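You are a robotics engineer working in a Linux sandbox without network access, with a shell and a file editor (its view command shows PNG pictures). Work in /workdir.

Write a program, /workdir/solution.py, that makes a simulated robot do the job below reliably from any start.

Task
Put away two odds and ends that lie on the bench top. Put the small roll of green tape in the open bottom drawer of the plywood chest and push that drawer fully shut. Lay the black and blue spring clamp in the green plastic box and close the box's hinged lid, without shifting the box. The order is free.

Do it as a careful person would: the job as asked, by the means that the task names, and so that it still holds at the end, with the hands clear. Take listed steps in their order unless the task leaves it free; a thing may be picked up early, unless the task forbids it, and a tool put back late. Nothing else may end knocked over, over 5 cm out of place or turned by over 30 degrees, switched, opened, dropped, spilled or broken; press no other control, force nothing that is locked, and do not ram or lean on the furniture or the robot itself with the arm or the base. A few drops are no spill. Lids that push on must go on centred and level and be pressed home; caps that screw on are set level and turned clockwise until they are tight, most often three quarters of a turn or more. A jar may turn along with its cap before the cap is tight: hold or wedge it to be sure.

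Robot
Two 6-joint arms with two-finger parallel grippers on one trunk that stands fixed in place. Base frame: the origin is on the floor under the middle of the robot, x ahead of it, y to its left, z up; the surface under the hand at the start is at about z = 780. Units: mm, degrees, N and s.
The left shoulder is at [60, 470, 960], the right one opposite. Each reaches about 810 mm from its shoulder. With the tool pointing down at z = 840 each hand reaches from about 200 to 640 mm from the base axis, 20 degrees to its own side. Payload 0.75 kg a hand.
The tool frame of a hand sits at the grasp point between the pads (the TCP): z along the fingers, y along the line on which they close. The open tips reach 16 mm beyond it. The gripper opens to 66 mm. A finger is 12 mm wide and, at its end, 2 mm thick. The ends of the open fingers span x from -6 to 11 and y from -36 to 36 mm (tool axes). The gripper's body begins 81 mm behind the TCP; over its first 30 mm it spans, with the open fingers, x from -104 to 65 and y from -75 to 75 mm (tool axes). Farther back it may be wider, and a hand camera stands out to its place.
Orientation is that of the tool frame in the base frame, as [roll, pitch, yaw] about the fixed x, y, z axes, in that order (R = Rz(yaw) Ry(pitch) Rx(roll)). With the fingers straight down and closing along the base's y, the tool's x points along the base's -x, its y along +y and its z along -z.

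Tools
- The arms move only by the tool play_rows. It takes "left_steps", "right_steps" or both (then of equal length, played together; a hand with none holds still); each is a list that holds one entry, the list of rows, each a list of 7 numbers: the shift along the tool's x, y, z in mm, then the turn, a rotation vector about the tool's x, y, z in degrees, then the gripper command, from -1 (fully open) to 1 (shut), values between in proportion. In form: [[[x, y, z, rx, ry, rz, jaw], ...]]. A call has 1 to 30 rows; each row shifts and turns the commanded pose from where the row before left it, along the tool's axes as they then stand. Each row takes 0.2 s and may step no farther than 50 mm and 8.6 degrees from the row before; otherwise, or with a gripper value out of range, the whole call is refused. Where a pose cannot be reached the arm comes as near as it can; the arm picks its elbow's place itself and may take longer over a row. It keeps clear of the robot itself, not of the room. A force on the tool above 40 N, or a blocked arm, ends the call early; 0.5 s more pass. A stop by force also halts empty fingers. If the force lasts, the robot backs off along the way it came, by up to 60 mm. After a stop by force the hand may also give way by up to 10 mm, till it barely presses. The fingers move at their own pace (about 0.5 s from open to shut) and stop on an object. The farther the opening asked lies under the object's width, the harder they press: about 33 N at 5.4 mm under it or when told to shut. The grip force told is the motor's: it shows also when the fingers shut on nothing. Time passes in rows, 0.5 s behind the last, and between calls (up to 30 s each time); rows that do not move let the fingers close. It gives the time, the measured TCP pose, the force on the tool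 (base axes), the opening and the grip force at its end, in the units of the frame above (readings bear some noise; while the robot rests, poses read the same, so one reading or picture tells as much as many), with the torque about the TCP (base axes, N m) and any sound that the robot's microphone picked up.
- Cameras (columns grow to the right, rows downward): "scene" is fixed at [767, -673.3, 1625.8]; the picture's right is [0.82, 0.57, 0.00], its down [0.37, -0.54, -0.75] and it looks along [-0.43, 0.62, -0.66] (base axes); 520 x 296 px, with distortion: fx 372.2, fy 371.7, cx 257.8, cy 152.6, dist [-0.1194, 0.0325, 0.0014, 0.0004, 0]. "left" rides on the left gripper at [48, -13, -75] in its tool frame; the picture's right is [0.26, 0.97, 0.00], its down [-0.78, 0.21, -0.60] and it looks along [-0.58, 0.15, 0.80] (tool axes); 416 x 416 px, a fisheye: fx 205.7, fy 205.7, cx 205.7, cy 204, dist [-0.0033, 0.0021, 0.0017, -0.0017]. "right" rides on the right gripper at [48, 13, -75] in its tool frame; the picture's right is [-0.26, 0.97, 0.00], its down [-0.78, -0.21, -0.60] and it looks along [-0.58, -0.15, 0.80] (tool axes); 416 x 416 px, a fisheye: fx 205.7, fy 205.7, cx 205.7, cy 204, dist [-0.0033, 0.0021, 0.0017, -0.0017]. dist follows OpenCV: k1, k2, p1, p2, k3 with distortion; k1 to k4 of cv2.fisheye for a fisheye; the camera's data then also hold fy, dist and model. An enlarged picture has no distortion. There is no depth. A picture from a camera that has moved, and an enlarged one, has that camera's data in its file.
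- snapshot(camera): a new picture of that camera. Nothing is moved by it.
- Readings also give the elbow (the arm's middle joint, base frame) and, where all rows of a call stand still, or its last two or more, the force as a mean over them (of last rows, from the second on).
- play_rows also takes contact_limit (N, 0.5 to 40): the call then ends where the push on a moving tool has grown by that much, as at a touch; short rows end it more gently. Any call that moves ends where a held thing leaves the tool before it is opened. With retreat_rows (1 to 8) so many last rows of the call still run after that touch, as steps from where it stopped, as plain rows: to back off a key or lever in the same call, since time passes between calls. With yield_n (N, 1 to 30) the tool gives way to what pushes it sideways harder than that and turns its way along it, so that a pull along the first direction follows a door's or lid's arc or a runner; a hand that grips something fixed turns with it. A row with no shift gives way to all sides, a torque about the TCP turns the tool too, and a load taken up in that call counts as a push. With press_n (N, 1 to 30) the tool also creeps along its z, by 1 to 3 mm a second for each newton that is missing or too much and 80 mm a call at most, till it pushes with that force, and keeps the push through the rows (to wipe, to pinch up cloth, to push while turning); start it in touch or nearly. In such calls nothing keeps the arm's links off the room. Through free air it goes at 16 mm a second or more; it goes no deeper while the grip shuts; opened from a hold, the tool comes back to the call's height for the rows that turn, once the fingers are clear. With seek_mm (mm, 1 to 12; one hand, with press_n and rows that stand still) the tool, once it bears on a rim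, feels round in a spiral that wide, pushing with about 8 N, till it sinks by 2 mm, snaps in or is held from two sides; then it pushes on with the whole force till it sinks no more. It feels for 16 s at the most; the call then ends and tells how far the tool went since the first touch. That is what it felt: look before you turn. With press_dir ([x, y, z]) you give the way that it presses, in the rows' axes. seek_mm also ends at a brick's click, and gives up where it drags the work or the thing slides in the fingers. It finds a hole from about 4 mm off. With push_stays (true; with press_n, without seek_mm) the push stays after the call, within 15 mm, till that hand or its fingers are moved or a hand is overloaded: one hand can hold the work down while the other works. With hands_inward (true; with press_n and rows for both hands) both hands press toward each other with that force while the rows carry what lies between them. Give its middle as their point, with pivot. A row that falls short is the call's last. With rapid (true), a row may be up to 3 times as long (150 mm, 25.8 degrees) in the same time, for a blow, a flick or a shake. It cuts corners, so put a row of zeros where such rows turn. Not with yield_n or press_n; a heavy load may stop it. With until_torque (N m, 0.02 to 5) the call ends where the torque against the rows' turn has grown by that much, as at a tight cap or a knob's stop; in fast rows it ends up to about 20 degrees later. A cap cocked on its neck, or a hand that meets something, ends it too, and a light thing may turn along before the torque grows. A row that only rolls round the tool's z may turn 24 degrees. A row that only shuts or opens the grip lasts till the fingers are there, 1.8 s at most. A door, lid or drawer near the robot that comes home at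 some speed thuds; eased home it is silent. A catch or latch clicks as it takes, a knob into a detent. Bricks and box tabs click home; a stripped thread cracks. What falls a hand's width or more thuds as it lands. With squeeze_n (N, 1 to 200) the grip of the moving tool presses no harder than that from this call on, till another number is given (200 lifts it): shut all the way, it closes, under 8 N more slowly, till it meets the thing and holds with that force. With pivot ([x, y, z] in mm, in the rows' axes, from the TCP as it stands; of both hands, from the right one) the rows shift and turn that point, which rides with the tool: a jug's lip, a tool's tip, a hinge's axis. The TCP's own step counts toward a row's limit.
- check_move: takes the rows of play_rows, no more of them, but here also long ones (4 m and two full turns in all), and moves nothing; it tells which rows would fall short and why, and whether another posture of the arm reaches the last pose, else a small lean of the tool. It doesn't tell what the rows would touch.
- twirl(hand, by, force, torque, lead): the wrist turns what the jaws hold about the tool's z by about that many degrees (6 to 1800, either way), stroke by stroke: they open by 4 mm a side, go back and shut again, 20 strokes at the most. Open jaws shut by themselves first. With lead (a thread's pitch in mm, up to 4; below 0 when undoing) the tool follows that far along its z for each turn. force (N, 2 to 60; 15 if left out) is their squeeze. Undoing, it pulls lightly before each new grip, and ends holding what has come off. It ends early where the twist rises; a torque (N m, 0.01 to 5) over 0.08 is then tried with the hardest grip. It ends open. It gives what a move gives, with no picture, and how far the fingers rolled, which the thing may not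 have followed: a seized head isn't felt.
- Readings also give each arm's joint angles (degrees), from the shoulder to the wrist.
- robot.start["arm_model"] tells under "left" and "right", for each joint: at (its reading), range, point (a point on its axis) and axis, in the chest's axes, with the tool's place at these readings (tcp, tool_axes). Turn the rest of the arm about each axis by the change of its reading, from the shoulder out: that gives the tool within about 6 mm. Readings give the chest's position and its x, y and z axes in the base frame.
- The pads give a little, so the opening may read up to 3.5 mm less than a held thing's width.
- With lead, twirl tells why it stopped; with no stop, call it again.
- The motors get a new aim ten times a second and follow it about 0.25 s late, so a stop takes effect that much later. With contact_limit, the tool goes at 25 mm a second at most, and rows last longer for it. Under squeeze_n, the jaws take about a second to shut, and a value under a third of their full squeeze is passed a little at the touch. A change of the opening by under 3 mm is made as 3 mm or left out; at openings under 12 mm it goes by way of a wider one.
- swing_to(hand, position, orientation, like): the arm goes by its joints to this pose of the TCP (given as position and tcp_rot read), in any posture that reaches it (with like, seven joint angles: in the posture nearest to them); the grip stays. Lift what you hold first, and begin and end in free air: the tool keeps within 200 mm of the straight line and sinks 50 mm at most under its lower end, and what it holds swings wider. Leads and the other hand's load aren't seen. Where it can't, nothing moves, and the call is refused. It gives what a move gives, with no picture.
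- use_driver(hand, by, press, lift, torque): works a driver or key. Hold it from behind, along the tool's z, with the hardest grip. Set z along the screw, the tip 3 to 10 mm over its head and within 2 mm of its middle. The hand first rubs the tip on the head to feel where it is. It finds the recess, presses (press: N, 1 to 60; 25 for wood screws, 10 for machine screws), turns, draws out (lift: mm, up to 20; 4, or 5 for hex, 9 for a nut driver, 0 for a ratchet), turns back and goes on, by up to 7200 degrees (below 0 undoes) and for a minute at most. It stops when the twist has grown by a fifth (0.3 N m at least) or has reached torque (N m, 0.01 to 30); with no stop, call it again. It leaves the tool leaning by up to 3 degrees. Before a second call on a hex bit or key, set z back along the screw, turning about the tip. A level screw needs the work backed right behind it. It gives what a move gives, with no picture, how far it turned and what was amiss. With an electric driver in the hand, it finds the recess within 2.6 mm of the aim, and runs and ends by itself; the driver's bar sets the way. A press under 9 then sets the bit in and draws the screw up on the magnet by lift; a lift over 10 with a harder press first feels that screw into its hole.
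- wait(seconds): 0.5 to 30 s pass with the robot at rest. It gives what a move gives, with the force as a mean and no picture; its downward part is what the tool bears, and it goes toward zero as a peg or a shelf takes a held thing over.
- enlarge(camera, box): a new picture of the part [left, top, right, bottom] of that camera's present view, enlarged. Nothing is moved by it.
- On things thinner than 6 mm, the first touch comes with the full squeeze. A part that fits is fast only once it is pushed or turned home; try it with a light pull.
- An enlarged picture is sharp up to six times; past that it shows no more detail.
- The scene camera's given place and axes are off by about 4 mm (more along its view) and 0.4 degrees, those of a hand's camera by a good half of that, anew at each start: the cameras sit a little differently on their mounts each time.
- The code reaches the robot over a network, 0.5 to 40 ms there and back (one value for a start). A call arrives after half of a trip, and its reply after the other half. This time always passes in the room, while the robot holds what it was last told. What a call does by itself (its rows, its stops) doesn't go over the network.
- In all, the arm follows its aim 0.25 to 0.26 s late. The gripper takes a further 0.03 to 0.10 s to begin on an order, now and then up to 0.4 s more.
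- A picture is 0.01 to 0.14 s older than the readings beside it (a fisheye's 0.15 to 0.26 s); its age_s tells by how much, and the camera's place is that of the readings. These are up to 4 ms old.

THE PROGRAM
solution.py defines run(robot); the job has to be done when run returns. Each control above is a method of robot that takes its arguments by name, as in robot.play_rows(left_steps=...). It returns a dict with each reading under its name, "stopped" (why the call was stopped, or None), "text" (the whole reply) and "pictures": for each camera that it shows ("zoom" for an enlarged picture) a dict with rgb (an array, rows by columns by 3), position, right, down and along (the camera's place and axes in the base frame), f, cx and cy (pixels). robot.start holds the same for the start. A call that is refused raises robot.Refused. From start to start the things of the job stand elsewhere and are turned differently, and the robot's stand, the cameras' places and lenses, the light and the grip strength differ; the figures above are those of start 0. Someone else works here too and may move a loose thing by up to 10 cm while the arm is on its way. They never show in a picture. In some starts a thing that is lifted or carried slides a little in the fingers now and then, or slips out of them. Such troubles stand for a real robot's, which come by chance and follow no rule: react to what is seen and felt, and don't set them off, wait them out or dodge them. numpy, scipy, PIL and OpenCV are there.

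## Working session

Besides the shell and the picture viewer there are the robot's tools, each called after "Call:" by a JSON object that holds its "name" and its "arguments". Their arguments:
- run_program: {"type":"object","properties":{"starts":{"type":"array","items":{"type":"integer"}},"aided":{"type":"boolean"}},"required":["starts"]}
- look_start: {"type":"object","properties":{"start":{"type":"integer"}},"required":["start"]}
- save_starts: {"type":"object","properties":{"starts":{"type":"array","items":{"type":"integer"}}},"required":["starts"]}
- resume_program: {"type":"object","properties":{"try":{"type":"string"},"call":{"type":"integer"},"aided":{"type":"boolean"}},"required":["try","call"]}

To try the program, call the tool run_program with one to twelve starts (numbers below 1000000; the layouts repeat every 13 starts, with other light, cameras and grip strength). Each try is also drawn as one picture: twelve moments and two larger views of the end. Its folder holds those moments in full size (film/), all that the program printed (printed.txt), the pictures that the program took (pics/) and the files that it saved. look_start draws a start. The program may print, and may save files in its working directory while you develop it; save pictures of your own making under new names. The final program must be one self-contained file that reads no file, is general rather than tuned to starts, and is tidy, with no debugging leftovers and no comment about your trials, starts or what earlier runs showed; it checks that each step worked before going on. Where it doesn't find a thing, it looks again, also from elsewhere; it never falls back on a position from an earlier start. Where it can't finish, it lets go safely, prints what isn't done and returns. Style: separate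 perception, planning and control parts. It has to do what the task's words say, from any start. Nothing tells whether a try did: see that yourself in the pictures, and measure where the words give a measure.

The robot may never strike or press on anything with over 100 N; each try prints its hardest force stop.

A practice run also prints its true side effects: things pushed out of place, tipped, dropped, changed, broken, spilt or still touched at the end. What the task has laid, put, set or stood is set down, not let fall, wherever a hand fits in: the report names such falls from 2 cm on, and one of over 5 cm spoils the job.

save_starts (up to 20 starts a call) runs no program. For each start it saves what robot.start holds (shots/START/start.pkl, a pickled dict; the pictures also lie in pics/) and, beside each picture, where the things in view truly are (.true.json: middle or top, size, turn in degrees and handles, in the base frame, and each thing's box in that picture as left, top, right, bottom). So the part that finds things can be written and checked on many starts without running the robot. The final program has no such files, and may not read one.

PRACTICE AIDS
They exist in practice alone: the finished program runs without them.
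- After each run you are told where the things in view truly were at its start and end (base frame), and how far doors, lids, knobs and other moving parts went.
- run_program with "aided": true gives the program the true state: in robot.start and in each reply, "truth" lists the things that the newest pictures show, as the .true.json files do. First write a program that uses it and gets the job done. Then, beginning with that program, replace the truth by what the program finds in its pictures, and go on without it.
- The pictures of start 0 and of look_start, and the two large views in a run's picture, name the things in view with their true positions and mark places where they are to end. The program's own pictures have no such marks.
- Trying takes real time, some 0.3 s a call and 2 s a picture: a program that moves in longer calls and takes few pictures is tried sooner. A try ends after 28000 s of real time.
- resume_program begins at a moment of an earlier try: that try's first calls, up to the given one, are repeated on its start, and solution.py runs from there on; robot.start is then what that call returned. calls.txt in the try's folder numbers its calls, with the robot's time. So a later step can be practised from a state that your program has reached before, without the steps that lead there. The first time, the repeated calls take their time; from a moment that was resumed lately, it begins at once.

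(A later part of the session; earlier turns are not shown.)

Call:
{"name": "run_program", "arguments": {"starts": [4], "aided": true}}

```text
start 4: the program ran to its end; ended at 8 s after 16 calls; force stops 0; side effects: none; picture: runs/002_start4/film.png
truly, at the start (base frame, mm): spare insulating tape middle [299.0, 347.0, 789.0], turned -110.0 degrees; odds and ends drawer middle [659.0, 150.0, 874.0], slid to 260.0 (shut 0.0, open 285.0); spring clamp middle [398.0, 206.0, 792.0], turned 76.0 degrees; green box top [373.0, -91.0, 784.0], turned 153.0 degrees; plastic box lid middle [323.0, -191.0, 890.0], turned to 105.0 degrees (shut 0.0, open 105.0); plastic box middle [373.0, -91.0, 801.0], turned 153.0 degrees
truly, at the end (base frame, mm): spare insulating tape middle [299.0, 347.0, 789.0], turned -110.0 degrees; odds and ends drawer middle [659.0, 150.0, 874.0], slid to 260.0 (shut 0.0, open 285.0); spring clamp middle [398.0, 206.0, 792.0], turned 76.0 degrees; green box top [373.0, -91.0, 784.0], turned 153.0 degrees; plastic box lid middle [323.0, -191.0, 890.0], turned to 105.0 degrees (shut 0.0, open 105.0); drill stand middle [575.0, 450.0, 800.0], turned -90.0 degrees; plastic box middle [373.0, -91.0, 801.0], turned 153.0 degrees; spare sanding block middle [590.0, 71.0, 843.0], turned 2.0 degrees; carton of split pins middle [590.0, 71.0, 817.0], turned -87.0 degrees; flat steel bar middle [535.0, 650.0, 782.0], turned -85.0 degrees; digital caliper middle [669.0, 445.0, 784.0], turned -90.0 degrees; eye bolt middle [655.0, 75.0, 810.0], turned -87.0 degrees
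truly, parts that move: odds and ends drawer slides from 0 (shut) to 285 (open) mm: 260 at the start, 260 to 260 on the way, 260 at the end; plastic box lid turns from 0 (shut) to 105 (open) degrees: 105 at the start, 105 to 105 on the way, 105 at the end; caliper slider slides from 0 (shut) to 140 (open) mm: 0 at the start, 0 to 0 on the way, 0 at the end
.0], 'chest position': [-0.1, -0.0, 959.9], 'chest axes': [[1.0, 0.0, 0.0], [0.0, 1.0, 0.0], [0.0, 0.0, 1.0]]} []
{'stopped': None, 'taken': ''} ['left']
{'position': array([255.3, 324. , 993.6]), 'right': array([-0.2571,  0.9663,  0.0126]), 'down': array([0.7849, 0.2011, 0.586 ]), 'along': array([ 0.5637,  0.1605, -0.8102]), 'f': 318.2, 'cx': 201.9, 'cy': 309.7, 'age_s': 0.187, 'rgb': (416, 416, 3)}
left hand would fall short: row 1 (row 1: the arm is stretched; short by 503.0 mm and 0.0 degrees; no clear posture reaches the last pose from here)
{'stopped': None, 'left hand would fall short': 'row 1 (row 1: the arm is stretched; short by 503.0 mm and 0.0 degrees; no clear posture reaches the last pose from here)'} []
{'stopped': None, 'time': 6.5, 'left_position': [300.8, 337.6, 917.8], 'left_tcp_rot': [179.6, -0.8, 179.9], 'left_force': [9.0, -5.6, -1.4], 'left_mean force': [9.28, -6.3, -0.97], 'left_torque': [0.15, 0.11, 0.01], 'left_grip_width': 0.0, 'left_grasp_force': 26.3, 'left_joint angles': [28.8, -8.0, 0.0, 127.6, 0.0, 61.4, 28.6], 'left_elbow': [74.9, 461.9, 1265.1], 'right_position': [273.8, -95.1, 1174.1], 'right_tcp_rot': [-179.5, -0.2, -179.9], 'right_force': [-0.8, -1.6, -0.1], 'right_mean force': [2.32, 4.45, 6.3], 'right_torque': [-0.14, -0.02, -0.06], 'right_grip_width': 65.9, 'right_grasp_force': 0.1, 'right_joint angles': [60.3, 26.7, 0.0, 28.2, 0.0, 125.6, 60.2], 'right_elbow': [153.1, -307.0, 1201.0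], "left joints allow a turn about the tool's z of": [200.0, -140.0], 'chest position': [-0.1, -0.0, 959.9], 'chest axes': [[1.0, 0.0, 0.0], [0.0, 1.0, 0.0], [0.0, 0.0, 1.0]]} []
{'stopped': None, 'time': 7.5, 'left_position': [300.7, 337.7, 917.8], 'left_tcp_rot': [179.6, -0.8, -180.0], 'left_force': [7.4, -6.1, -1.9], 'left_mean force': [8.85, -6.11, -1.68], 'left_torque': [0.17, 0.09, -0.03], 'left_grip_width': 0.0, 'left_grasp_force': 25.8, 'left_joint angles': [28.8, -8.0, 0.0, 127.6, 0.0, 61.4, 28.6], 'left_elbow': [74.9, 461.9, 1265.1], 'right_position': [273.8, -95.1, 1174.0], 'right_tcp_rot': [-179.5, -0.2, -179.9], 'right_force': [-1.6, -2.0, 0.4], 'right_mean force': [-1.32, -1.36, 0.18], 'right_torque': [-0.12, -0.02, -0.07], 'right_grip_width': 65.9, 'right_grasp_force': 0.1, 'right_joint angles': [60.3, 26.7, 0.0, 28.2, 0.0, 125.6, 60.2], 'right_elbow': [153.1, -307.0, 1201.0], 'chest position': [-0.1, -0.0, 959.9], 'chest axes': [[1.0, 0.0, 0.0], [0.0, 1.0, 0.0], [0.0, 0.0, 1.0]]} []
{'stopped': None, 'taken': ''} ['left']
```

```bash
cd /workdir; ls -R runs/002_start4 | head -70; cat runs/002_start4/calls.txt; cut -c1-700 runs/002_start4/printed.txt | head -80
```

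```text
runs/002_start4:
calls.txt
film
film.png
pics
printed.txt
solution.py

runs/002_start4/film:
00_0s.png
01_0s.png
02_0s.png
03_5s.png
04_5s.png
05_5s.png
06_5s.png
07_5s.png
08_5s.png
09_8s.png
10_8s.png
11_8s.png

runs/002_start4/pics:
000_left.json
000_left.png
000_right.json
000_right.png
000_scene.json
000_scene.png
001_zoom.json
001_zoom.png
002_zoom.json
002_zoom.png
003_zoom.json
003_zoom.png
004_zoom.json
004_zoom.png
005_zoom.json
005_zoom.png
012_left.json
012_left.png
013_zoom.json
013_zoom.png
017_left.json
017_left.png
1 0.0 s enlarge
2 0.1 s enlarge
3 0.1 s enlarge
4 0.1 s enlarge
5 0.1 s enlarge
6 0.8 s play_rows
7 1.6 s play_rows
8 3.1 s play_rows
9 3.8 s play_rows
10 5.5 s play_rows
11 5.5 s snapshot
12 5.5 s enlarge
13 5.5 s check_move
14 6.5 s play_rows
15 7.5 s wait
16 7.5 s snapshot
['Refused', 'start']
{'spare insulating tape': {'name': 'spare insulating tape', 'centre': [299.0, 347.0, 789.0], 'size': [62.0, 62.0, 19.0], 'yaw': -110.0, 'tilt': 0, 'foot_top_z': [780.0, 799.0]}, 'odds and ends drawer': {'name': 'odds and ends drawer', 'centre': [659.0, 150.0, 874.0], 'handles': [[469.0, 150.0, 915.0]], 'moves': 'slides', 'axis': [-1.0, 0.0, 0.0], 'now': 260.0, 'shut_open': [0.0, 285.0]}, 'spring clamp': {'name': 'spring clamp', 'centre': [398.0, 206.0, 792.0], 'size': [152.0, 43.0, 23.0], 'yaw': 76.0, 'tilt': 2, 'foot_top_z': [779.0, 806.0], 'handles': [[411.0, 165.0, 791.0]]}, 'green box': {'name': 'green box', 'top': [373.0, -91.0, 784.0], 'size': [182.0, 110.0], 'yaw': 153.0}, 'plastic bo
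{'position': array([ 531.4,  736.8, 1648.9]), 'right': array([-0.9625,  0.2711,  0.    ]), 'down': array([ 0.1903,  0.6757, -0.7122]), 'along': array([-0.1931, -0.6855, -0.702 ]), 'f': 2179.6, 'cx': -20.5, 'cy': -584.2, 'age_s': 0.104, 'rgb': (295, 520, 3)}
7.03 times; it has an f, cx and cy of its own
{'position': array([ 531.4,  736.8, 1648.9]), 'right': array([-0.9625,  0.2711,  0.    ]), 'down': array([ 0.1903,  0.6757, -0.7122]), 'along': array([-0.1931, -0.6855, -0.702 ]), 'f': 1279.6, 'cx': 284.5, 'cy': -146.4, 'age_s': 0.067, 'rgb': (295, 520, 3)}
4.13 times; it has an f, cx and cy of its own
{'position': array([ 531.4,  736.8, 1648.9]), 'right': array([-0.9625,  0.2711,  0.    ]), 'down': array([ 0.1903,  0.6757, -0.7122]), 'along': array([-0.1931, -0.6855, -0.702 ]), 'f': 822.3, 'cx': 307.9, 'cy': 173.8, 'age_s': 0.087, 'rgb': (295, 520, 3)}
2.65 times; it has an f, cx and cy of its own
{'position': array([ 531.4,  736.8, 1648.9]), 'right': array([-0.9625,  0.2711,  0.    ]), 'down': array([ 0.1903,  0.6757, -0.7122]), 'along': array([-0.1931, -0.6855, -0.702 ]), 'f': 472.3, 'cx': 394.5, 'cy': 63.1, 'age_s': 0.051, 'rgb': (295, 520, 3)}
1.52 times; it has an f, cx and cy of its own
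{'position': array([ 531.4,  736.8, 1648.9]), 'right': array([-0.9625,  0.2711,  0.    ]), 'down': array([ 0.1903,  0.6757, -0.7122]), 'along': array([-0.1931, -0.6855, -0.702 ]), 'f': 588.5, 'cx': 198.0, 'cy': 265.6, 'age_s': 0.071, 'rgb': (295, 520, 3)}
1.90 times; it has an f, cx and cy of its own
time: 0.8
left_position: [302.3, 186.4, 1171.6]
left_tcp_rot: [179.5, -0.3, -179.9]
left_force: [3.6, -2.8, 4.7]
left_mean force: [3.23, -2.47, 4.65]
left_torque: [0.16, 0.17, -0.08]
left_grip_width: 65.9
left_grasp_force: 0.1
left_joint angles: [49.5, 8.1, 0.0, 57.8, -0.1, 114.7, 49.5]
left_elbow: [125.9, 393.0, 1249.1]
right_position: [274.5, -95.5, 1173.5]
right_tcp_rot: [-179.4, -0.2, -180.0]
right_force: [-10.7, -20.4, -19.9]
right_mean force: [-10.61, -19.09, -18.38]
right_torque: [0.4, -0.16, 0.06]
right_grip_width: 65.9
right_grasp_force: 0.1
right_joint angles: [60.3, 26.6, 0.0, 28.5, -0.1, 125.5, 60.2]
right_elbow: [153.0, -306.9, 1202.1]
left joints allow a turn about the tool's z of: [220.0, -120.0]
chest position: [-0.1, -0.0, 959.9]
chest axes: [[1.0, 0.0, 0.0], [0.0, 1.0, 0.0], [0.0, 0.0, 1.0]]
{'stopped': None, 'time': 0.8, 'left_position': [302.3, 186.4, 1171.6], 'left_tcp_rot': [179.5, -0.3, -179.9], 'left_force': [3.6, -2.8, 4.7], 'left_mean force': [3.23, -2.47, 4.65], 'left_torque': [0.16, 0.17, -0.08], 'left_grip_width': 65.9, 'left_grasp_force': 0.1, 'left_joint angles': [49.5, 8.1, 0.0, 57.8, -0.1, 114.7, 49.5], 'left_elbow': [125.9, 393.0, 1249.1], 'right_position': [274.5, -95.5, 1173.5], 'right_tcp_rot': [-179.4, -0.2, -180.0], 'right_force': [-10.7, -20.4, -19.9], 'right_mean force': [-10.61, -19.09, -18.38], 'right_torque': [0.4, -0.16, 0.06], 'right_grip_width': 65.9, 'right_grasp_force': 0.1, 'right_joint angles': [60.3, 26.6, 0.0, 28.5, -0.1,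 125.5, 60.2], 'right_e
{'stopped': None, 'time': 1.6, 'left_position': [302.3, 186.4, 1171.6], 'left_tcp_rot': [179.5, -0.3, -180.0], 'left_force': [3.0, -2.8, 4.4], 'left_mean force': [3.27, -2.68, 4.61], 'left_torque': [0.13, 0.2, -0.07], 'left_grip_width': 65.9, 'left_grasp_force': 0.1, 'left_joint angles': [49.5, 8.1, 0.0, 57.8, -0.1, 114.7, 49.5], 'left_elbow': [125.9, 393.0, 1249.1], 'right_position': [274.4, -95.5, 1173.6], 'right_tcp_rot': [-179.4, -0.2, -180.0], 'right_force': [-11.0, -20.6, -18.6], 'right_mean force': [-11.2, -21.01, -19.83], 'right_torque': [0.42, -0.13, 0.08], 'right_grip_width': 65.9, 'right_grasp_force': 0.1, 'right_joint angles': [60.3, 26.6, 0.0, 28.4, -0.1, 125.5, 60.2], 'right_el
{'stopped': None, 'time': 3.1, 'left_position': [303.6, 189.0, 1017.7], 'left_tcp_rot': [179.1, -0.6, -179.9], 'left_force': [7.8, -9.9, 4.6], 'left_torque': [0.19, 0.3, 0.05], 'left_grip_width': 65.9, 'left_grasp_force': 0.1, 'left_joint angles': [49.1, 3.6, 0.0, 93.7, -0.1, 83.8, 49.2], 'left_elbow': [111.0, 411.0, 1256.0], 'right_position': [274.4, -95.5, 1173.8], 'right_tcp_rot': [-179.5, -0.1, -180.0], 'right_force': [-10.3, -19.5, -19.0], 'right_torque': [0.39, -0.11, 0.05], 'right_grip_width': 65.9, 'right_grasp_force': 0.2, 'right_joint angles': [60.3, 26.6, 0.0, 28.4, -0.1, 125.6, 60.2], 'right_elbow': [153.1, -307.0, 1201.0], "left joints allow a turn about the tool's z of": [220.0
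{'stopped': None, 'time': 3.8, 'left_position': [303.7, 189.5, 1016.4], 'left_tcp_rot': [179.1, -0.6, -179.9], 'left_force': [7.2, -9.1, 3.9], 'left_mean force': [7.21, -9.36, 4.52], 'left_torque': [0.23, 0.33, 0.02], 'left_grip_width': 65.9, 'left_grasp_force': 0.0, 'left_joint angles': [49.1, 3.6, 0.0, 94.0, -0.1, 83.6, 49.2], 'left_elbow': [111.0, 411.0, 1256.0], 'right_position': [274.3, -95.4, 1173.9], 'right_tcp_rot': [-179.5, -0.1, -180.0], 'right_force': [-9.0, -17.9, -16.5], 'right_mean force': [-9.92, -18.79, -17.74], 'right_torque': [0.35, -0.12, 0.08], 'right_grip_width': 65.9, 'right_grasp_force': 0.2, 'right_joint angles': [60.3, 26.6, 0.0, 28.3, -0.1, 125.6, 60.2], 'right_elbo
{'stopped': None, 'time': 5.5, 'left_position': [300.8, 337.2, 917.9], 'left_tcp_rot': [179.5, -0.8, -180.0], 'left_force': [10.2, -6.3, 0.3], 'left_torque': [0.29, 0.33, -0.02], 'left_grip_width': 33.1, 'left_grasp_force': 0.2, 'left_joint angles': [28.9, -8.0, 0.0, 127.5, 0.0, 61.5, 28.8], 'left_elbow': [74.9, 461.9, 1265.1], 'right_position': [274.0, -95.2, 1174.2], 'right_tcp_rot': [-179.5, -0.1, -180.0], 'right_force': [1.5, 1.6, 2.5], 'right_torque': [-0.13, 0.02, -0.05], 'right_grip_width': 65.9, 'right_grasp_force': 0.1, 'right_joint angles': [60.3, 26.7, 0.0, 28.2, -0.1, 125.6, 60.2], 'right_elbow': [153.1, -307.0, 1201.0], "left joints allow a turn about the tool's z of": [200.0, -
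{'stopped': None, 'taken': ''} ['left']
{'position': array([255.3, 324. , 993.6]), 'right': array([-0.2571,  0.9663,  0.0126]), 'down': array([0.7849, 0.2011, 0.586 ]), 'along': array([ 0.5637,  0.1605, -0.8102]), 'f': 318.2, 'cx': 201.9, 'cy': 309.7, 'age_s': 0.187, 'rgb': (416, 416, 3)}
left hand would fall short: row 1 (row 1: the arm is stretched; short by 503.0 mm and 0.0 degrees; no clear posture reaches the last pose from here)
{'stopped': None, 'left hand would fall short': 'row 1 (row 1: the arm is stretched; short by 503.0 mm and 0.0 degrees; no clear posture reaches the last pose from here)'} []
{'stopped': None, 'time': 6.5, 'left_position': [300.8, 337.6, 917.8], 'left_tcp_rot': [179.6, -0.8, 179.9], 'left_force': [9.0, -5.6, -1.4], 'left_mean force': [9.28, -6.3, -0.97], 'left_torque': [0.15, 0.11, 0.01], 'left_grip_width': 0.0, 'left_grasp_force': 26.3, 'left_joint angles': [28.8, -8.0, 0.0, 127.6, 0.0, 61.4, 28.6], 'left_elbow': [74.9, 461.9, 1265.1], 'right_position': [273.8, -95.1, 1174.1], 'right_tcp_rot': [-179.5, -0.2, -179.9], 'right_force': [-0.8, -1.6, -0.1], 'right_mean force': [2.32, 4.45, 6.3], 'right_torque': [-0.14, -0.02, -0.06], 'right_grip_width': 65.9, 'right_grasp_force': 0.1, 'right_joint angles': [60.3, 26.7, 0.0, 28.2, 0.0, 125.6, 60.2], 'right_elbow': [153
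{'stopped': None, 'time': 7.5, 'left_position': [300.7, 337.7, 917.8], 'left_tcp_rot': [179.6, -0.8, -180.0], 'left_force': [7.4, -6.1, -1.9], 'left_mean force': [8.85, -6.11, -1.68], 'left_torque': [0.17, 0.09, -0.03], 'left_grip_width': 0.0, 'left_grasp_force': 25.8, 'left_joint angles': [28.8, -8.0, 0.0, 127.6, 0.0, 61.4, 28.6], 'left_elbow': [74.9, 461.9, 1265.1], 'right_position': [273.8, -95.1, 1174.0], 'right_tcp_rot': [-179.5, -0.2, -179.9], 'right_force': [-1.6, -2.0, 0.4], 'right_mean force': [-1.32, -1.36, 0.18], 'right_torque': [-0.12, -0.02, -0.07], 'right_grip_width': 65.9, 'right_grasp_force': 0.1, 'right_joint angles': [60.3, 26.7, 0.0, 28.2, 0.0, 125.6, 60.2], 'right_elbow':
{'stopped': None, 'taken': ''} ['left']
```

```bash
cd /workdir; cat > dev/tile.py <<'E'
import sys, cv2, numpy as np
# usage: tile.py out ncols scale files...
out,n,sc=sys.argv[1],int(sys.argv[2]),float(sys.argv[3])
ims=[]
for f in sys.argv[4:]:
    im=cv2.imread(f)
    im=cv2.resize(im,None,fx=sc,fy=sc,interpolation=cv2.INTER_CUBIC if sc>1 else cv2.INTER_AREA)
    lab='/'.join([p for p in f.split('/') if p not in('runs','pics','film','shots')])[-28:]
    cv2.putText(im,lab,(3,14),0,0.42,(0,255,255),1)
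    ims.append(im)
H=max(i.shape[0] for i in ims); W=max(i.shape[1] for i in ims)
ims=[cv2.copyMakeBorder(i,0,H-i.shape[0],0,W-i.shape[1],0) for i in ims]
while len(ims)%n: ims.append(np.zeros_like(ims[0]))
cv2.imwrite(out,np.vstack([np.hstack(ims[k:k+n]) for k in range(0,len(ims),n)]))
E
P=runs/002_start4/pics; python3 dev/tile.py dev/t.png 3 1 $P/00[1-5]_zoom.png $P/012_left.png $P/013_zoom.png $P/017_left.png
```

```text
(no output)
```

View /workdir/dev/t.png

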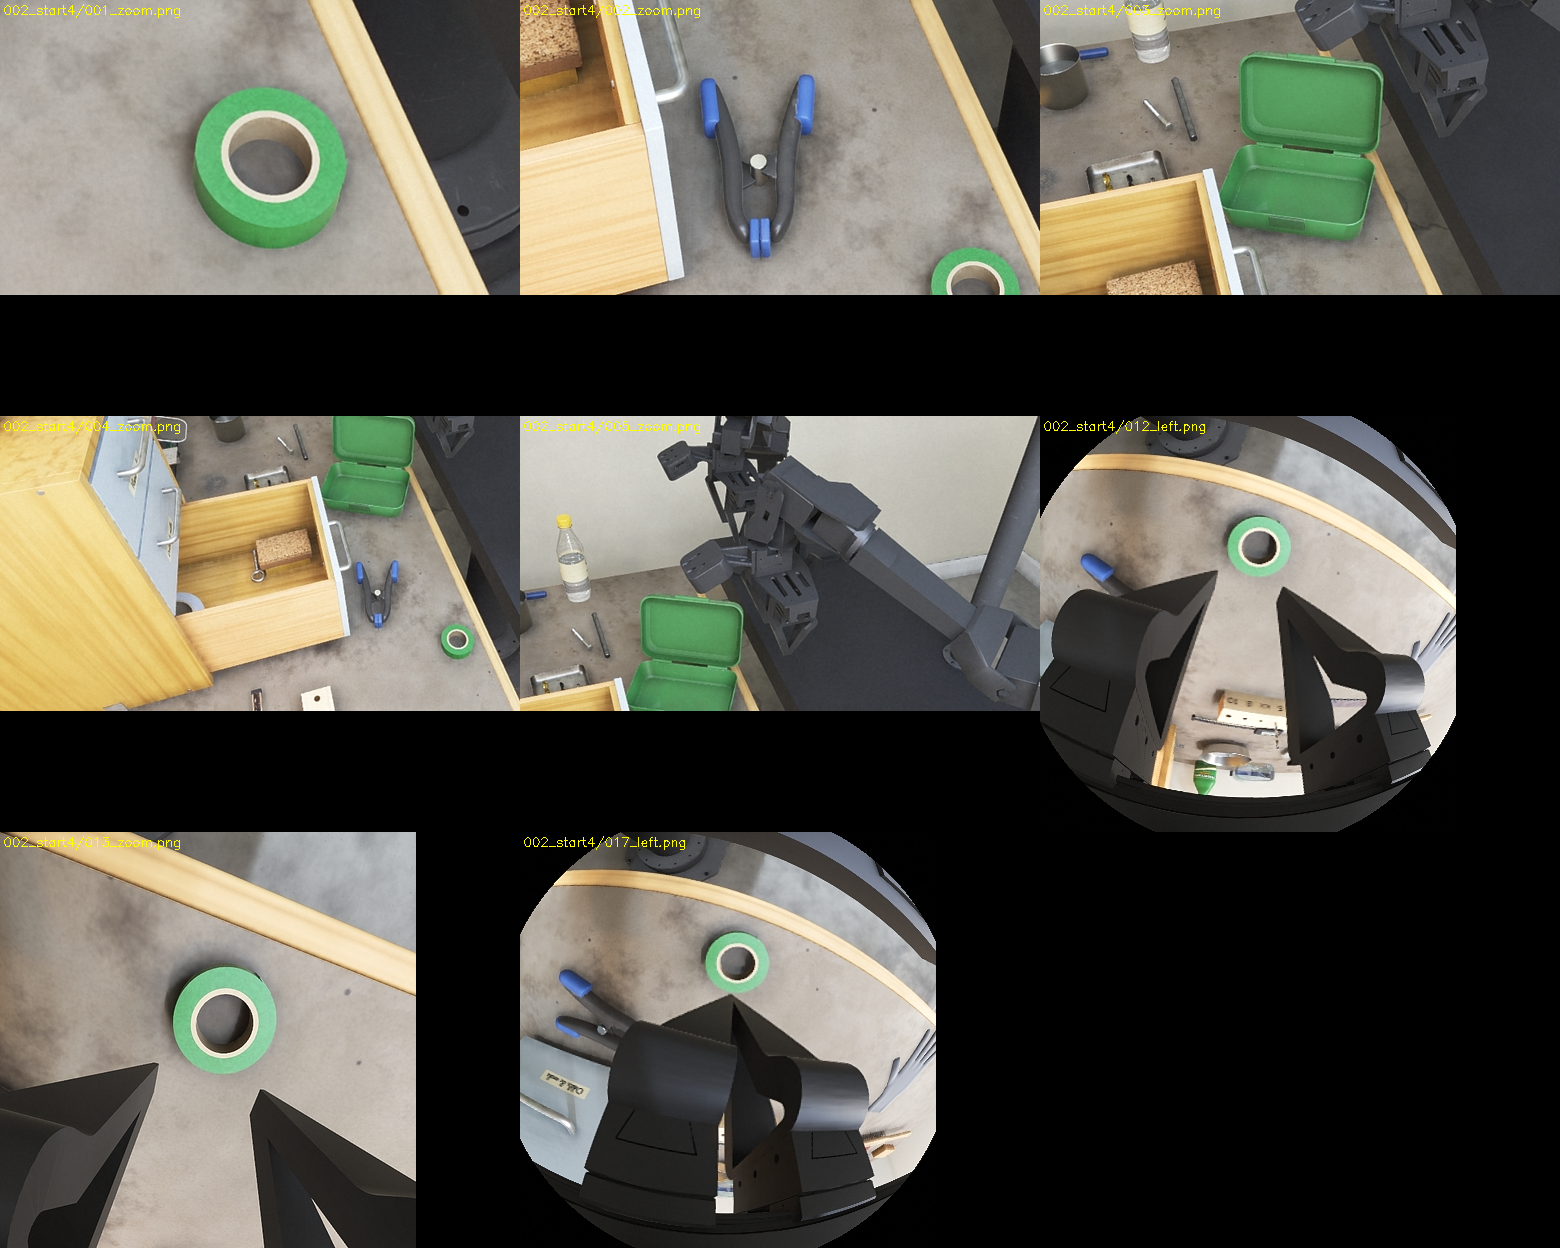

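```bash
cd /workdir; cat > dev/cam.py <<'E'
import numpy as np, cv2, json, pickle
class Cam:
    def __init__(s,p):
        s.pos=np.array(p['position'],float); s.R=np.array([p['right'],p['down'],p['along']],float)
        s.f=p['f']; s.fy=p.get('fy',p['f']); s.cx=p['cx']; s.cy=p['cy']
        s.model=p.get('model'); s.dist=np.array(p.get('dist',[0]*5),float); s.rgb=p.get('rgb')
        s.K=np.array([[s.f,0,s.cx],[0,s.fy,s.cy],[0,0,1]])
    def project(s,P):
        P=np.asarray(P,float); c=(P.reshape(-1,3)-s.pos)@s.R.T
        if s.model=='fisheye':
            r=np.hypot(c[:,0],c[:,1])+1e-9; t=np.arctan2(r,c[:,2]); k=s.dist
            td=t*(1+k[0]*t**2+k[1]*t**4+k[2]*t**6+k[3]*t**8)
            x,y=c[:,0]/r*td,c[:,1]/r*td
        else:
            x,y=c[:,0]/c[:,2],c[:,1]/c[:,2]
            if s.model:
                k1,k2,p1,p2,k3=s.dist; r2=x*x+y*y; g=1+k1*r2+k2*r2**2+k3*r2**3
                x,y=x*g+2*p1*x*y+p2*(r2+2*x*x), y*g+p1*(r2+2*y*y)+2*p2*x*y
        return np.stack([s.cx+s.f*x,s.cy+s.fy*y],-1).reshape(P.shape[:-1]+(2,))
    def rays(s,uv):
        uv=np.asarray(uv,float); q=uv.reshape(-1,2)
        x,y=(q[:,0]-s.cx)/s.f,(q[:,1]-s.cy)/s.fy
        if s.model=='fisheye':
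            td=np.hypot(x,y)+1e-12; t=td.copy(); k=s.dist
            for _ in range(8): t=td/(1+k[0]*t**2+k[1]*t**4+k[2]*t**6+k[3]*t**8)
            c=np.stack([x/td*np.sin(t),y/td*np.sin(t),np.cos(t)],-1)
        else:
            if s.model:
                u=cv2.undistortPoints(q.reshape(-1,1,2),s.K,s.dist).reshape(-1,2); x,y=u[:,0],u[:,1]
            c=np.stack([x,y,np.ones_like(x)],-1); c/=np.linalg.norm(c,axis=1)[:,None]
        return (c@s.R).reshape(uv.shape[:-1]+(3,))
    def at_z(s,uv,z):
        d=s.rays(uv); return s.pos+d*((z-s.pos[2])/d[...,2])[...,None]
    def ortho(s,c,size,res,z,ax=None):
        # image right = -y, image up = +x
        n=(int(size[0]/res),int(size[1]/res))
        u=(np.arange(n[0])-n[0]/2+.5)*res; v=(np.arange(n[1])-n[1]/2+.5)*res
        U,V=np.meshgrid(u,v)
        a,b=(np.array([0,-1,0]),np.array([-1,0,0])) if ax is None else ax
        P=np.array([c[0],c[1],z])+U[...,None]*a+V[...,None]*b
        m=s.project(P).astype(np.float32)
        return cv2.remap(s.rgb,m[...,0],m[...,1],cv2.INTER_CUBIC)
def load(f):
    p=json.load(open(f[:-4]+'.json')); p['rgb']=cv2.imread(f)[:,:,::-1].copy(); return p
def truth(i):
    T={}
    for c in ['scene','left','right']:
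        for t in json.load(open(f'/workdir/shots/{i}/pics/000_{c}.true.json'))['things']:
            T.setdefault(t['name'],{}).update(t)
    return T
def start(i): return pickle.load(open(f'/workdir/shots/{i}/start.pkl','rb'))
E
cat > dev/e1.py <<'E'
from cam import *
np.set_printoptions(precision=1,suppress=True)
for i in range(20):
    s=start(i); out=[]
    for c in ['scene','left']:
        cam=Cam(s['pictures'][c])
        for t in json.load(open(f'/workdir/shots/{i}/pics/000_{c}.true.json'))['things']:
            if t['name']=='spare insulating tape' and 'box' in t:
                b=t['box']; uv=[(b[0]+b[2])/2,(b[1]+b[3])/2]
                out.append((c,cam.at_z(uv,789)-t['centre']))
    print(i,out)
E
cd dev; python3 e1.py
```

```text
0 [('scene', array([-6.9, -4.6,  0. ])), ('left', array([1.9, 1. , 0. ]))]
1 [('scene', array([ 6.4, -5.7,  0. ])), ('left', array([ 5.6, -8.7,  0. ]))]
2 [('scene', array([-5.8,  4.6,  0. ])), ('left', array([  0.6, -15. ,   0. ]))]
3 [('scene', array([-10.4, -11.3,   0. ])), ('left', array([-22.5,  17.5,   0. ]))]
4 [('scene', array([-1.4, 11.1,  0. ])), ('left', array([18. ,  8.3,  0. ]))]
5 [('scene', array([5.9, 1.1, 0. ])), ('left', array([ -9.2, -25.2,   0. ]))]
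6 [('scene', array([-5.5,  6.7,  0. ])), ('left', array([-10.6,   5.3,   0. ]))]
7 [('scene', array([ 7.2, -1.8,  0. ])), ('left', array([ 4.7, 11.9,  0. ]))]
8 [('scene', array([-7.8, 10.9,  0. ])), ('left', array([-15.3, -14.5,   0. ]))]
9 [('scene', array([-1.8, -3.3,  0. ])), ('left', array([33.9, 18.9,  0. ]))]
10 [('scene', array([ 9.2, -3.4,  0. ])), ('left', array([-13.1,  -0.6,   0. ]))]
11 [('scene', array([-8.3,  8.5,  0. ])), ('left', array([ 17.7, -37. ,   0. ]))]
12 [('scene', array([2.2, 3.9, 0. ])), ('left', array([-8.4,  8. ,  0. ]))]
13 [('scene', array([0.9, 1.8, 0. ])), ('left', array([ 1., -1.,  0.]))]
14 [('scene', array([7.5, 3. , 0. ])), ('left', array([  3.3, -15. ,   0. ]))]
15 [('scene', array([ 0.4, -1.6, -0. ])), ('left', array([ -0.9, -15. ,   0. ]))]
16 [('scene', array([-3.4,  6.9,  0. ])), ('left', array([-22.4,  17.5,   0. ]))]
17 [('scene', array([ -7.8, -15.4,   0. ])), ('left', array([12.5, 11.7,  0. ]))]
18 [('scene', array([1.7, 4.1, 0. ])), ('left', array([-11.7, -24.9,   0. ]))]
19 [('scene', array([-6.9,  3.3,  0. ])), ('left', array([-7.8,  6.8,  0. ]))]
```

```bash
cd /workdir
cat > dev/plib.py <<'E'
import numpy as np, cv2, pickle
from scipy.spatial.transform import Rotation as Rot
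np.set_printoptions(precision=1,suppress=True,linewidth=200)
def unit(v): v=np.asarray(v,float); return v/np.linalg.norm(v)
def frame(z,x):
    z=unit(z); x=np.asarray(x,float); x=unit(x-z*(x@z)); return np.stack([x,np.cross(z,x),z],1)
def down(yaw=0,tilt=0,az=0):
    R=Rot.from_euler('z',yaw,degrees=True).as_matrix()@np.diag([-1.,1,-1])
    a=np.radians(az)
    return Rot.from_rotvec(np.radians(tilt)*np.array([np.sin(a),-np.cos(a),0])).as_matrix()@R
class Bot:
    def __init__(s,robot):
        s.r=robot; s.st=dict(robot.start); s.jaw={h:1-s.st[h+'_grip_width']/33 for h in('left','right')}; s.log=[]
        s.jaw={h:float(np.clip(v,-1,1)) for h,v in s.jaw.items()}
    def upd(s,r):
        s.st.update({k:v for k,v in r.items() if k!='pictures'}); return r
    def pose(s,h): return np.array(s.st[h+'_position']),Rot.from_euler('xyz',s.st[h+'_tcp_rot'],degrees=True).as_matrix()
    def rows(s,h,way,step=30,ang=7,jaw=None):
        if jaw is not None: s.jaw[h]=jaw
        p,R=s.pose(h); rows=[]
        for q,Q in way:
            q=np.asarray(q,float); Q=R if Q is None else Q
            rv=Rot.from_matrix(R.T@Q).as_rotvec(degrees=True)
            n=max(1,int(np.ceil(max(np.linalg.norm(q-p)/step,np.linalg.norm(rv)/ang))))
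            d=(q-p)/n; dR=Rot.from_rotvec(rv/n,degrees=True).as_matrix()
            for i in range(n):
                rows.append([*map(float,R.T@d),*map(float,rv/n),s.jaw[h]]); R=R@dR
            p=q
        return rows
    def go(s,h,*way,step=30,ang=7,jaw=None,**kw):
        rows=s.rows(h,way,step,ang,jaw)
        for i in range(0,len(rows),30):
            r=s.upd(s.r.play_rows(**{h+'_steps':[rows[i:i+30]]},**kw))
            if r['stopped']: print('STOP',r['stopped']); break
        return r
    def to(s,h,p,R=None,n=2,**kw):
        for i in range(n):
            r=s.go(h,(p,R),**kw)
            if r['stopped']: break
        return r
    def grip(s,h,jaw,**kw):
        s.jaw[h]=jaw; return s.upd(s.r.play_rows(**{h+'_steps':[[[0,0,0,0,0,0,jaw]]]},**kw))
    def show(s,h,tag=''):
        print(tag,s.st['time'],s.st[h+'_position'],s.st[h+'_tcp_rot'],'F',s.st[h+'_force'],'w',s.st[h+'_grip_width'],'q',s.st[h+'_joint angles'])
    def keep(s,tag,r,key):
        p=r['pictures'][key]; s.log.append(dict(tag=tag,pic=p,st={k:v for k,v in s.st.items() if k not in('pictures',)},truth=r.get('truth')))
        return p
    def snap(s,cam,tag=''): return s.keep(tag,s.r.snapshot(camera=cam),cam)
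    def zoom(s,P,mm,tag=''):
        if not hasattr(s,'scene'): s.scene=s.r.start['pictures'].get('scene') if 'pictures' in s.r.start and 'scene' in s.r.start['pictures'] else s.r.snapshot(camera='scene')['pictures']['scene']
        p=s.scene; d=np.asarray(P,float)-p['position']; x,y,z=d@p['right'],d@p['down'],d@p['along']
        r2=(x*x+y*y)/z/z; g=1+p['dist'][0]*r2+p['dist'][1]*r2*r2
        u,v,h=p['cx']+p['f']*x/z*g,p['cy']+p['f']*y/z*g,mm*p['f']/z/2
        return s.keep(tag,s.r.enlarge(camera='scene',box=[int(max(0,u-h)),int(max(0,v-h)),int(min(520,u+h)),int(min(296,v+h))]),'zoom')
    def save(s): pickle.dump(s.log,open('log.pkl','wb'))
E
cat > dev/p2.py <<'E'
def run(robot):
    b=Bot(robot); h='left'
    cam=robot.start['pictures']['scene']['position']
    b.go('right',([300,-420,1130],down()))
    # geometry close-ups
    b.zoom((373,-91,800),190,'box'); b.zoom((330,-180,890),190,'lid'); b.zoom((500,150,900),260,'front'); b.zoom((720,150,950),300,'back')
    b.zoom((760,150,1150),400,'chest')
    # hand silhouettes
    P=np.array([380,380,960.])
    v=unit(P+[0,0,60]-cam)
    z=unit(np.cross(np.cross(v,[0,0,-1]),v))  # perpendicular to the view
    z=-z if z[2]>0 else z
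    for name,x in [('x',v),('y',np.cross(v,z)),('-x',-v)]:
        R=frame(z,x)
        r=robot.swing_to(hand=h,position=list(P),orientation=list(Rot.from_matrix(R).as_euler('xyz',degrees=True))); b.upd(r); b.show(h,name)
        b.to(h,P,R,n=1); b.show(h,name)
        for j in (-1,1):
            b.grip(h,j); b.zoom(P-80*z,240,name+str(j))
    P=np.array([400,380,1000.])
    z=unit(cam-P); 
    b.save()
E
cat dev/plib.py dev/p2.py > solution.py
```

```text
(no output)
```

Call:
{"name": "run_program", "arguments": {"starts": [4], "aided": true}}

```text
start 4: the program ran to its end; ended at 19 s after 24 calls; force stops 0; side effects: none; picture: runs/003_start4/film.png
truly, at the start (base frame, mm): spare insulating tape middle [299.0, 347.0, 789.0], turned -110.0 degrees; odds and ends drawer middle [659.0, 150.0, 874.0], slid to 260.0 (shut 0.0, open 285.0); spring clamp middle [398.0, 206.0, 792.0], turned 76.0 degrees; green box top [373.0, -91.0, 784.0], turned 153.0 degrees; plastic box lid middle [323.0, -191.0, 890.0], turned to 105.0 degrees (shut 0.0, open 105.0); plastic box middle [373.0, -91.0, 801.0], turned 153.0 degrees
truly, at the end (base frame, mm): spare insulating tape middle [299.0, 347.0, 789.0], turned -110.0 degrees; odds and ends drawer middle [659.0, 150.0, 874.0], slid to 260.0 (shut 0.0, open 285.0); spring clamp middle [398.0, 206.0, 792.0], turned 76.0 degrees; green box top [373.0, -91.0, 784.0], turned 153.0 degrees; plastic box lid middle [323.0, -191.0, 890.0], turned to 105.0 degrees (shut 0.0, open 105.0); drill stand middle [575.0, 450.0, 800.0], turned -90.0 degrees; lid middle [535.0, -525.0, 990.0], turned -70.0 degrees; digital caliper middle [669.0, 445.0, 784.0], turned -90.0 degrees; water bottle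 middle [535.0, -525.0, 886.0], turned -70.0 degrees; caliper slider middle [679.0, 512.0, 787.0], slid to 0.0 (shut 0.0, open 140.0); spare sanding block middle [590.0, 71.0, 843.0], turned 2.0 degrees; cut-off axle rod middle [505.0, -350.0, 786.0], turned -87.0 degrees; carton of split pins middle [590.0, 71.0, 817.0], turned -87.0 degrees; work glove middle [381.0, 766.0, 782.0], its own corners (two of the hem, then the upper outer ends) [[278.0, 829.0, 781.0], [265.0, 713.0, 781.0], [493.0, 735.0, 782.0], [493.0, 808.0, 782.0]], the middle of its top edge [493.0, 753.0, 782.0], 100% lying open; cut-off bolt middle [549.0, -348.0, 785.0], turned -70.0 degrees; eye bolt middle [655.0, 75.0, 810.0], turned -87.0 degrees
truly, parts that move: odds and ends drawer slides from 0 (shut) to 285 (open) mm: 260 at the start, 260 to 260 on the way, 260 at the end; plastic box lid turns from 0 (shut) to 105 (open) degrees: 105 at the start, 105 to 105 on the way, 105 at the end; caliper slider slides from 0 (shut) to 140 (open) mm: 0 at the start, 0 to 0 on the way, 0 at the end
x 4.7 [378.7, 378.6, 959.4] [179.1, 57.9, -113.6] F [0.5, -2.2, 4.7] w 65.9 q [44.3, 10.6, 0.0, 115.9, -52.0, 86.3, 131.0]
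x 5.5 [379.9, 380.2, 959.3] [-180.0, 58.4, -112.9] F [1.3, -3.3, 4.5] w 65.9 q [44.2, 10.6, 0.0, 116.3, -52.7, 86.1, 131.6]
y 11.5 [378.6, 380.6, 956.6] [-121.8, 0.2, -22.7] F [-3.0, 4.4, 1.4] w 0.0 q [44.2, 10.8, 0.0, 116.5, -52.5, 85.9, -138.2]
y 12.2 [378.8, 380.6, 956.8] [-121.7, 0.7, -23.1] F [-3.0, 2.8, -2.5] w 0.0 q [44.2, 10.8, 0.0, 116.5, -52.5, 86.0, -138.8]
-x 16.4 [379.2, 380.6, 957.3] [-178.8, -58.3, 66.0] F [-2.8, 3.7, 2.7] w 0.0 q [44.2, 10.8, 0.0, 116.4, -52.6, 86.1, -48.7]
-x 17.2 [379.0, 380.5, 957.4] [-179.1, -58.4, 66.3] F [-3.6, 6.2, -1.3] w 0.0 q [44.2, 10.8, 0.0, 116.4, -52.6, 86.1, -48.5]
```

```bash
cd /workdir/dev; cat > v1.py <<'E'
from cam import *
from scipy.spatial.transform import Rotation as Rot
L=pickle.load(open('../runs/003_start4/log.pkl','rb'))
ims=[]
for e in L:
    if e['tag'] in('x-1','y-1','-x-1','x1','y1','-x1'):
        c=Cam(e['pic']); p=np.array(e['st']['left_position']); R=Rot.from_euler('xyz',e['st']['left_tcp_rot'],degrees=True).as_matrix()
        a=R[:,0] if e['tag'][0]=='y' else R[:,1]
        u=(np.arange(520)-260)*.5; v=(np.arange(480)-400)*.5
        U,V=np.meshgrid(u,v); P=p+U[...,None]*a+V[...,None]*R[:,2]
        m=c.project(P).astype(np.float32); im=cv2.remap(c.rgb,m[...,0],m[...,1],cv2.INTER_CUBIC)[:,:,::-1]
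        im=((im/255.)**.6*255).astype(np.uint8).copy()
        for k in range(-120,121,20):
            cv2.line(im,(260+2*k,470),(260+2*k,480),(0,0,255),1); cv2.putText(im,str(k),(248+2*k,465),0,.35,(0,0,255),1)
            for j in range(-200,21,20): cv2.circle(im,(260+2*k,400+2*j),1,(0,255,255),-1)
        for k in range(-180,21,20): cv2.putText(im,str(k),(0,404+2*k),0,.35,(0,0,255),1)
        cv2.putText(im,e['tag'],(400,20),0,.6,(0,0,255),2)
        ims.append(im)
cv2.imwrite('t.png',np.vstack([np.hstack(ims[0::2]),np.hstack(ims[1::2])]))
E
python3 v1.py; P=../runs/003_start4/pics; ls $P | grep png | tr '\n' ' '; python3 tile.py t2.png 3 1 $(ls $P/*zoom.png | head -5)
```

```text
000_left.png 000_right.png 000_scene.png 002_zoom.png 003_zoom.png 004_zoom.png 005_zoom.png 006_zoom.png 011_zoom.png 013_zoom.png 018_zoom.png 020_zoom.png 025_zoom.png 027_zoom.png 
```

View /workdir/dev/t.png

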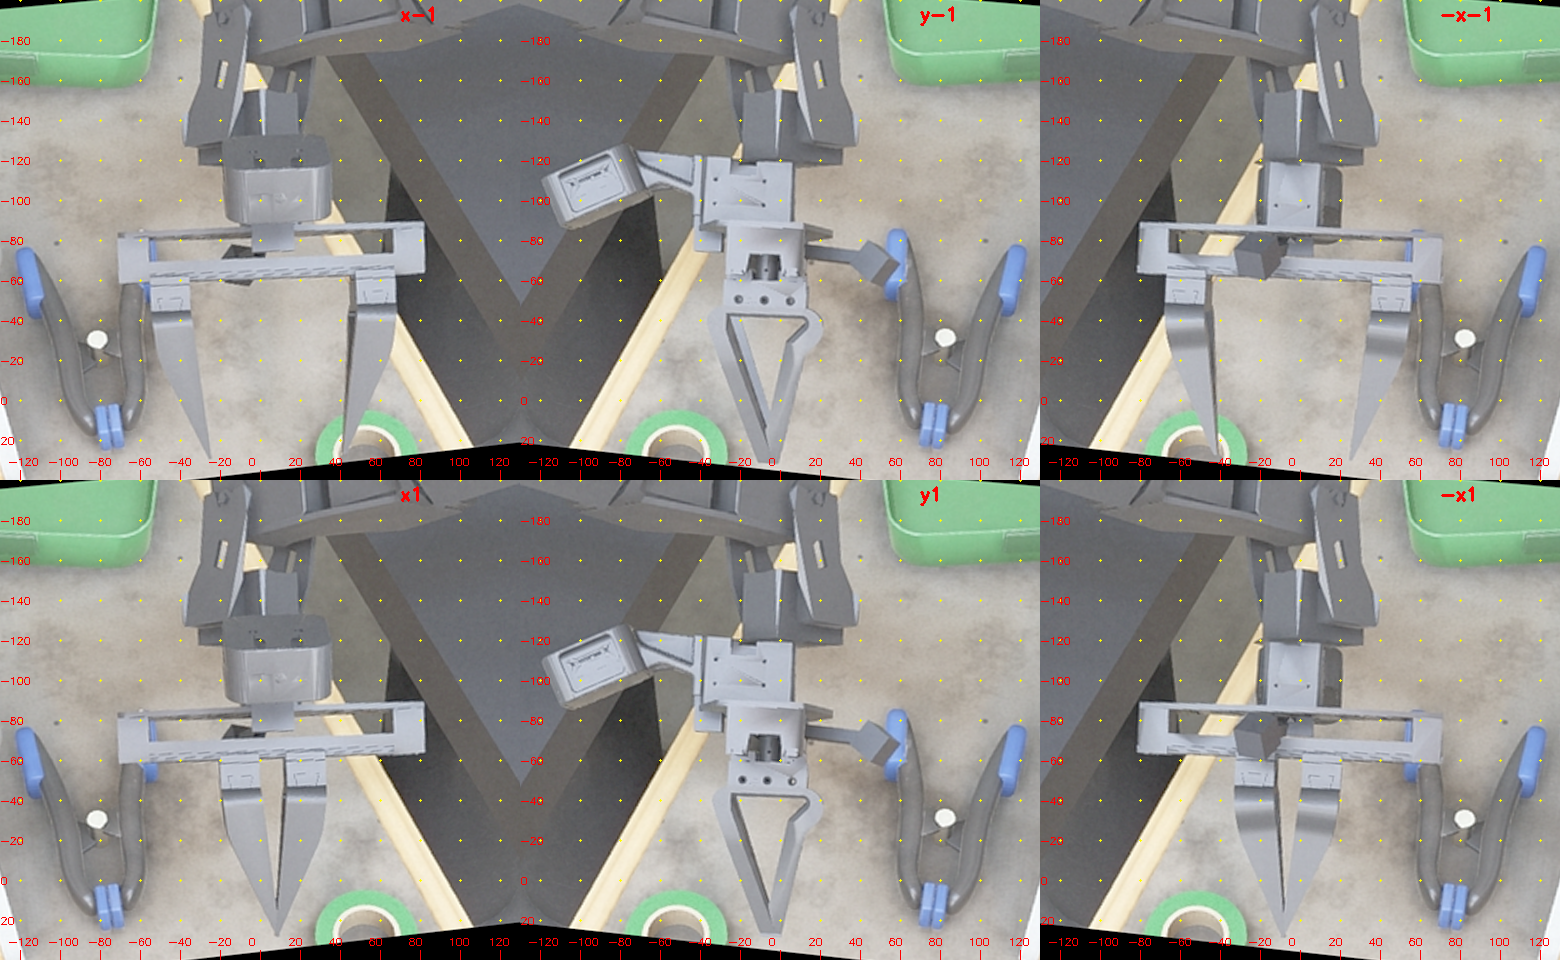

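View /workdir/dev/t2.png

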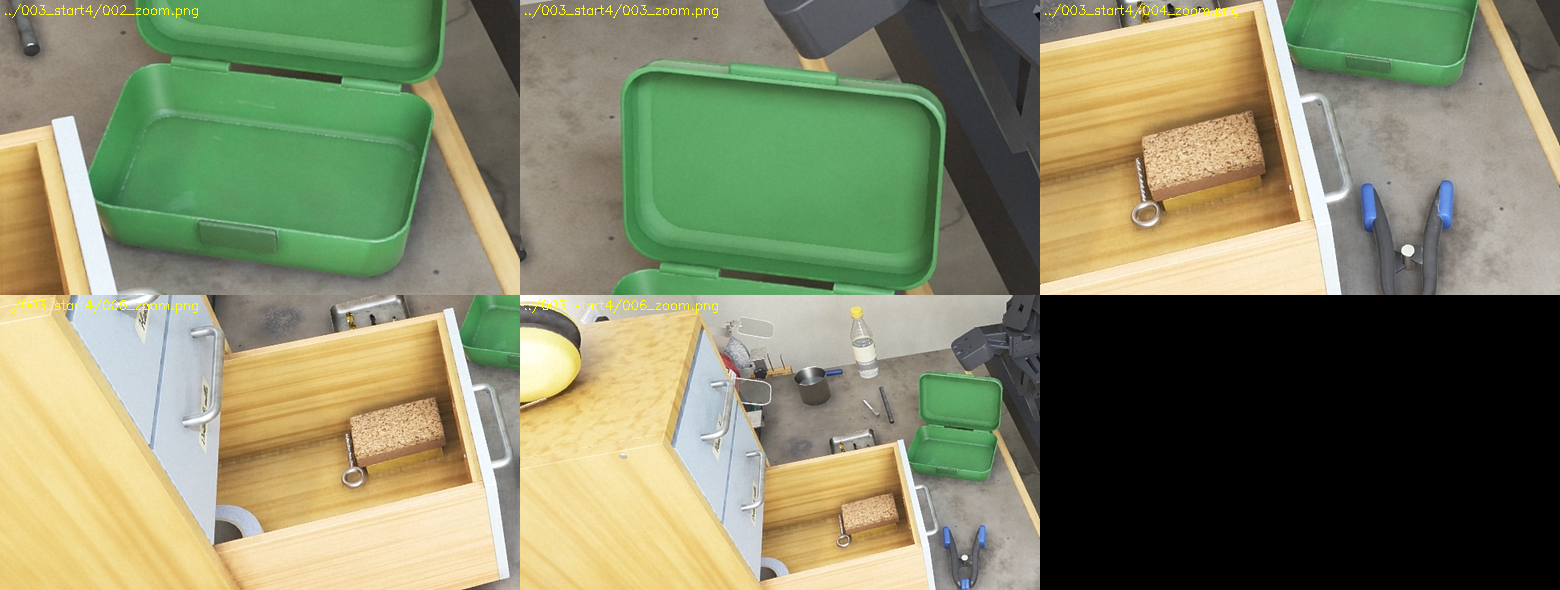

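```bash
cd /workdir/dev
cat > v2.py <<'E'
from cam import *
import sys
L=pickle.load(open('../runs/003_start4/log.pkl','rb'))
im=[cv2.resize(e['pic']['rgb'][:,:,::-1],None,fx=2.5,fy=2.5,interpolation=cv2.INTER_CUBIC) for e in L if e['tag']=='back'][0]
for x in range(0,520,20):
    cv2.putText(im,str(x),(int(x*2.5),10),0,.3,(0,0,255),1)
    for y in range(0,296,20): cv2.circle(im,(int(x*2.5+.75),int(y*2.5+.75)),1,(0,0,255),-1)
for y in range(0,296,20): cv2.putText(im,str(y),(0,int(y*2.5)),0,.3,(0,0,255),1)
cv2.imwrite('t.png',im)
E
python3 v2.py
```

```text
(no output)
```

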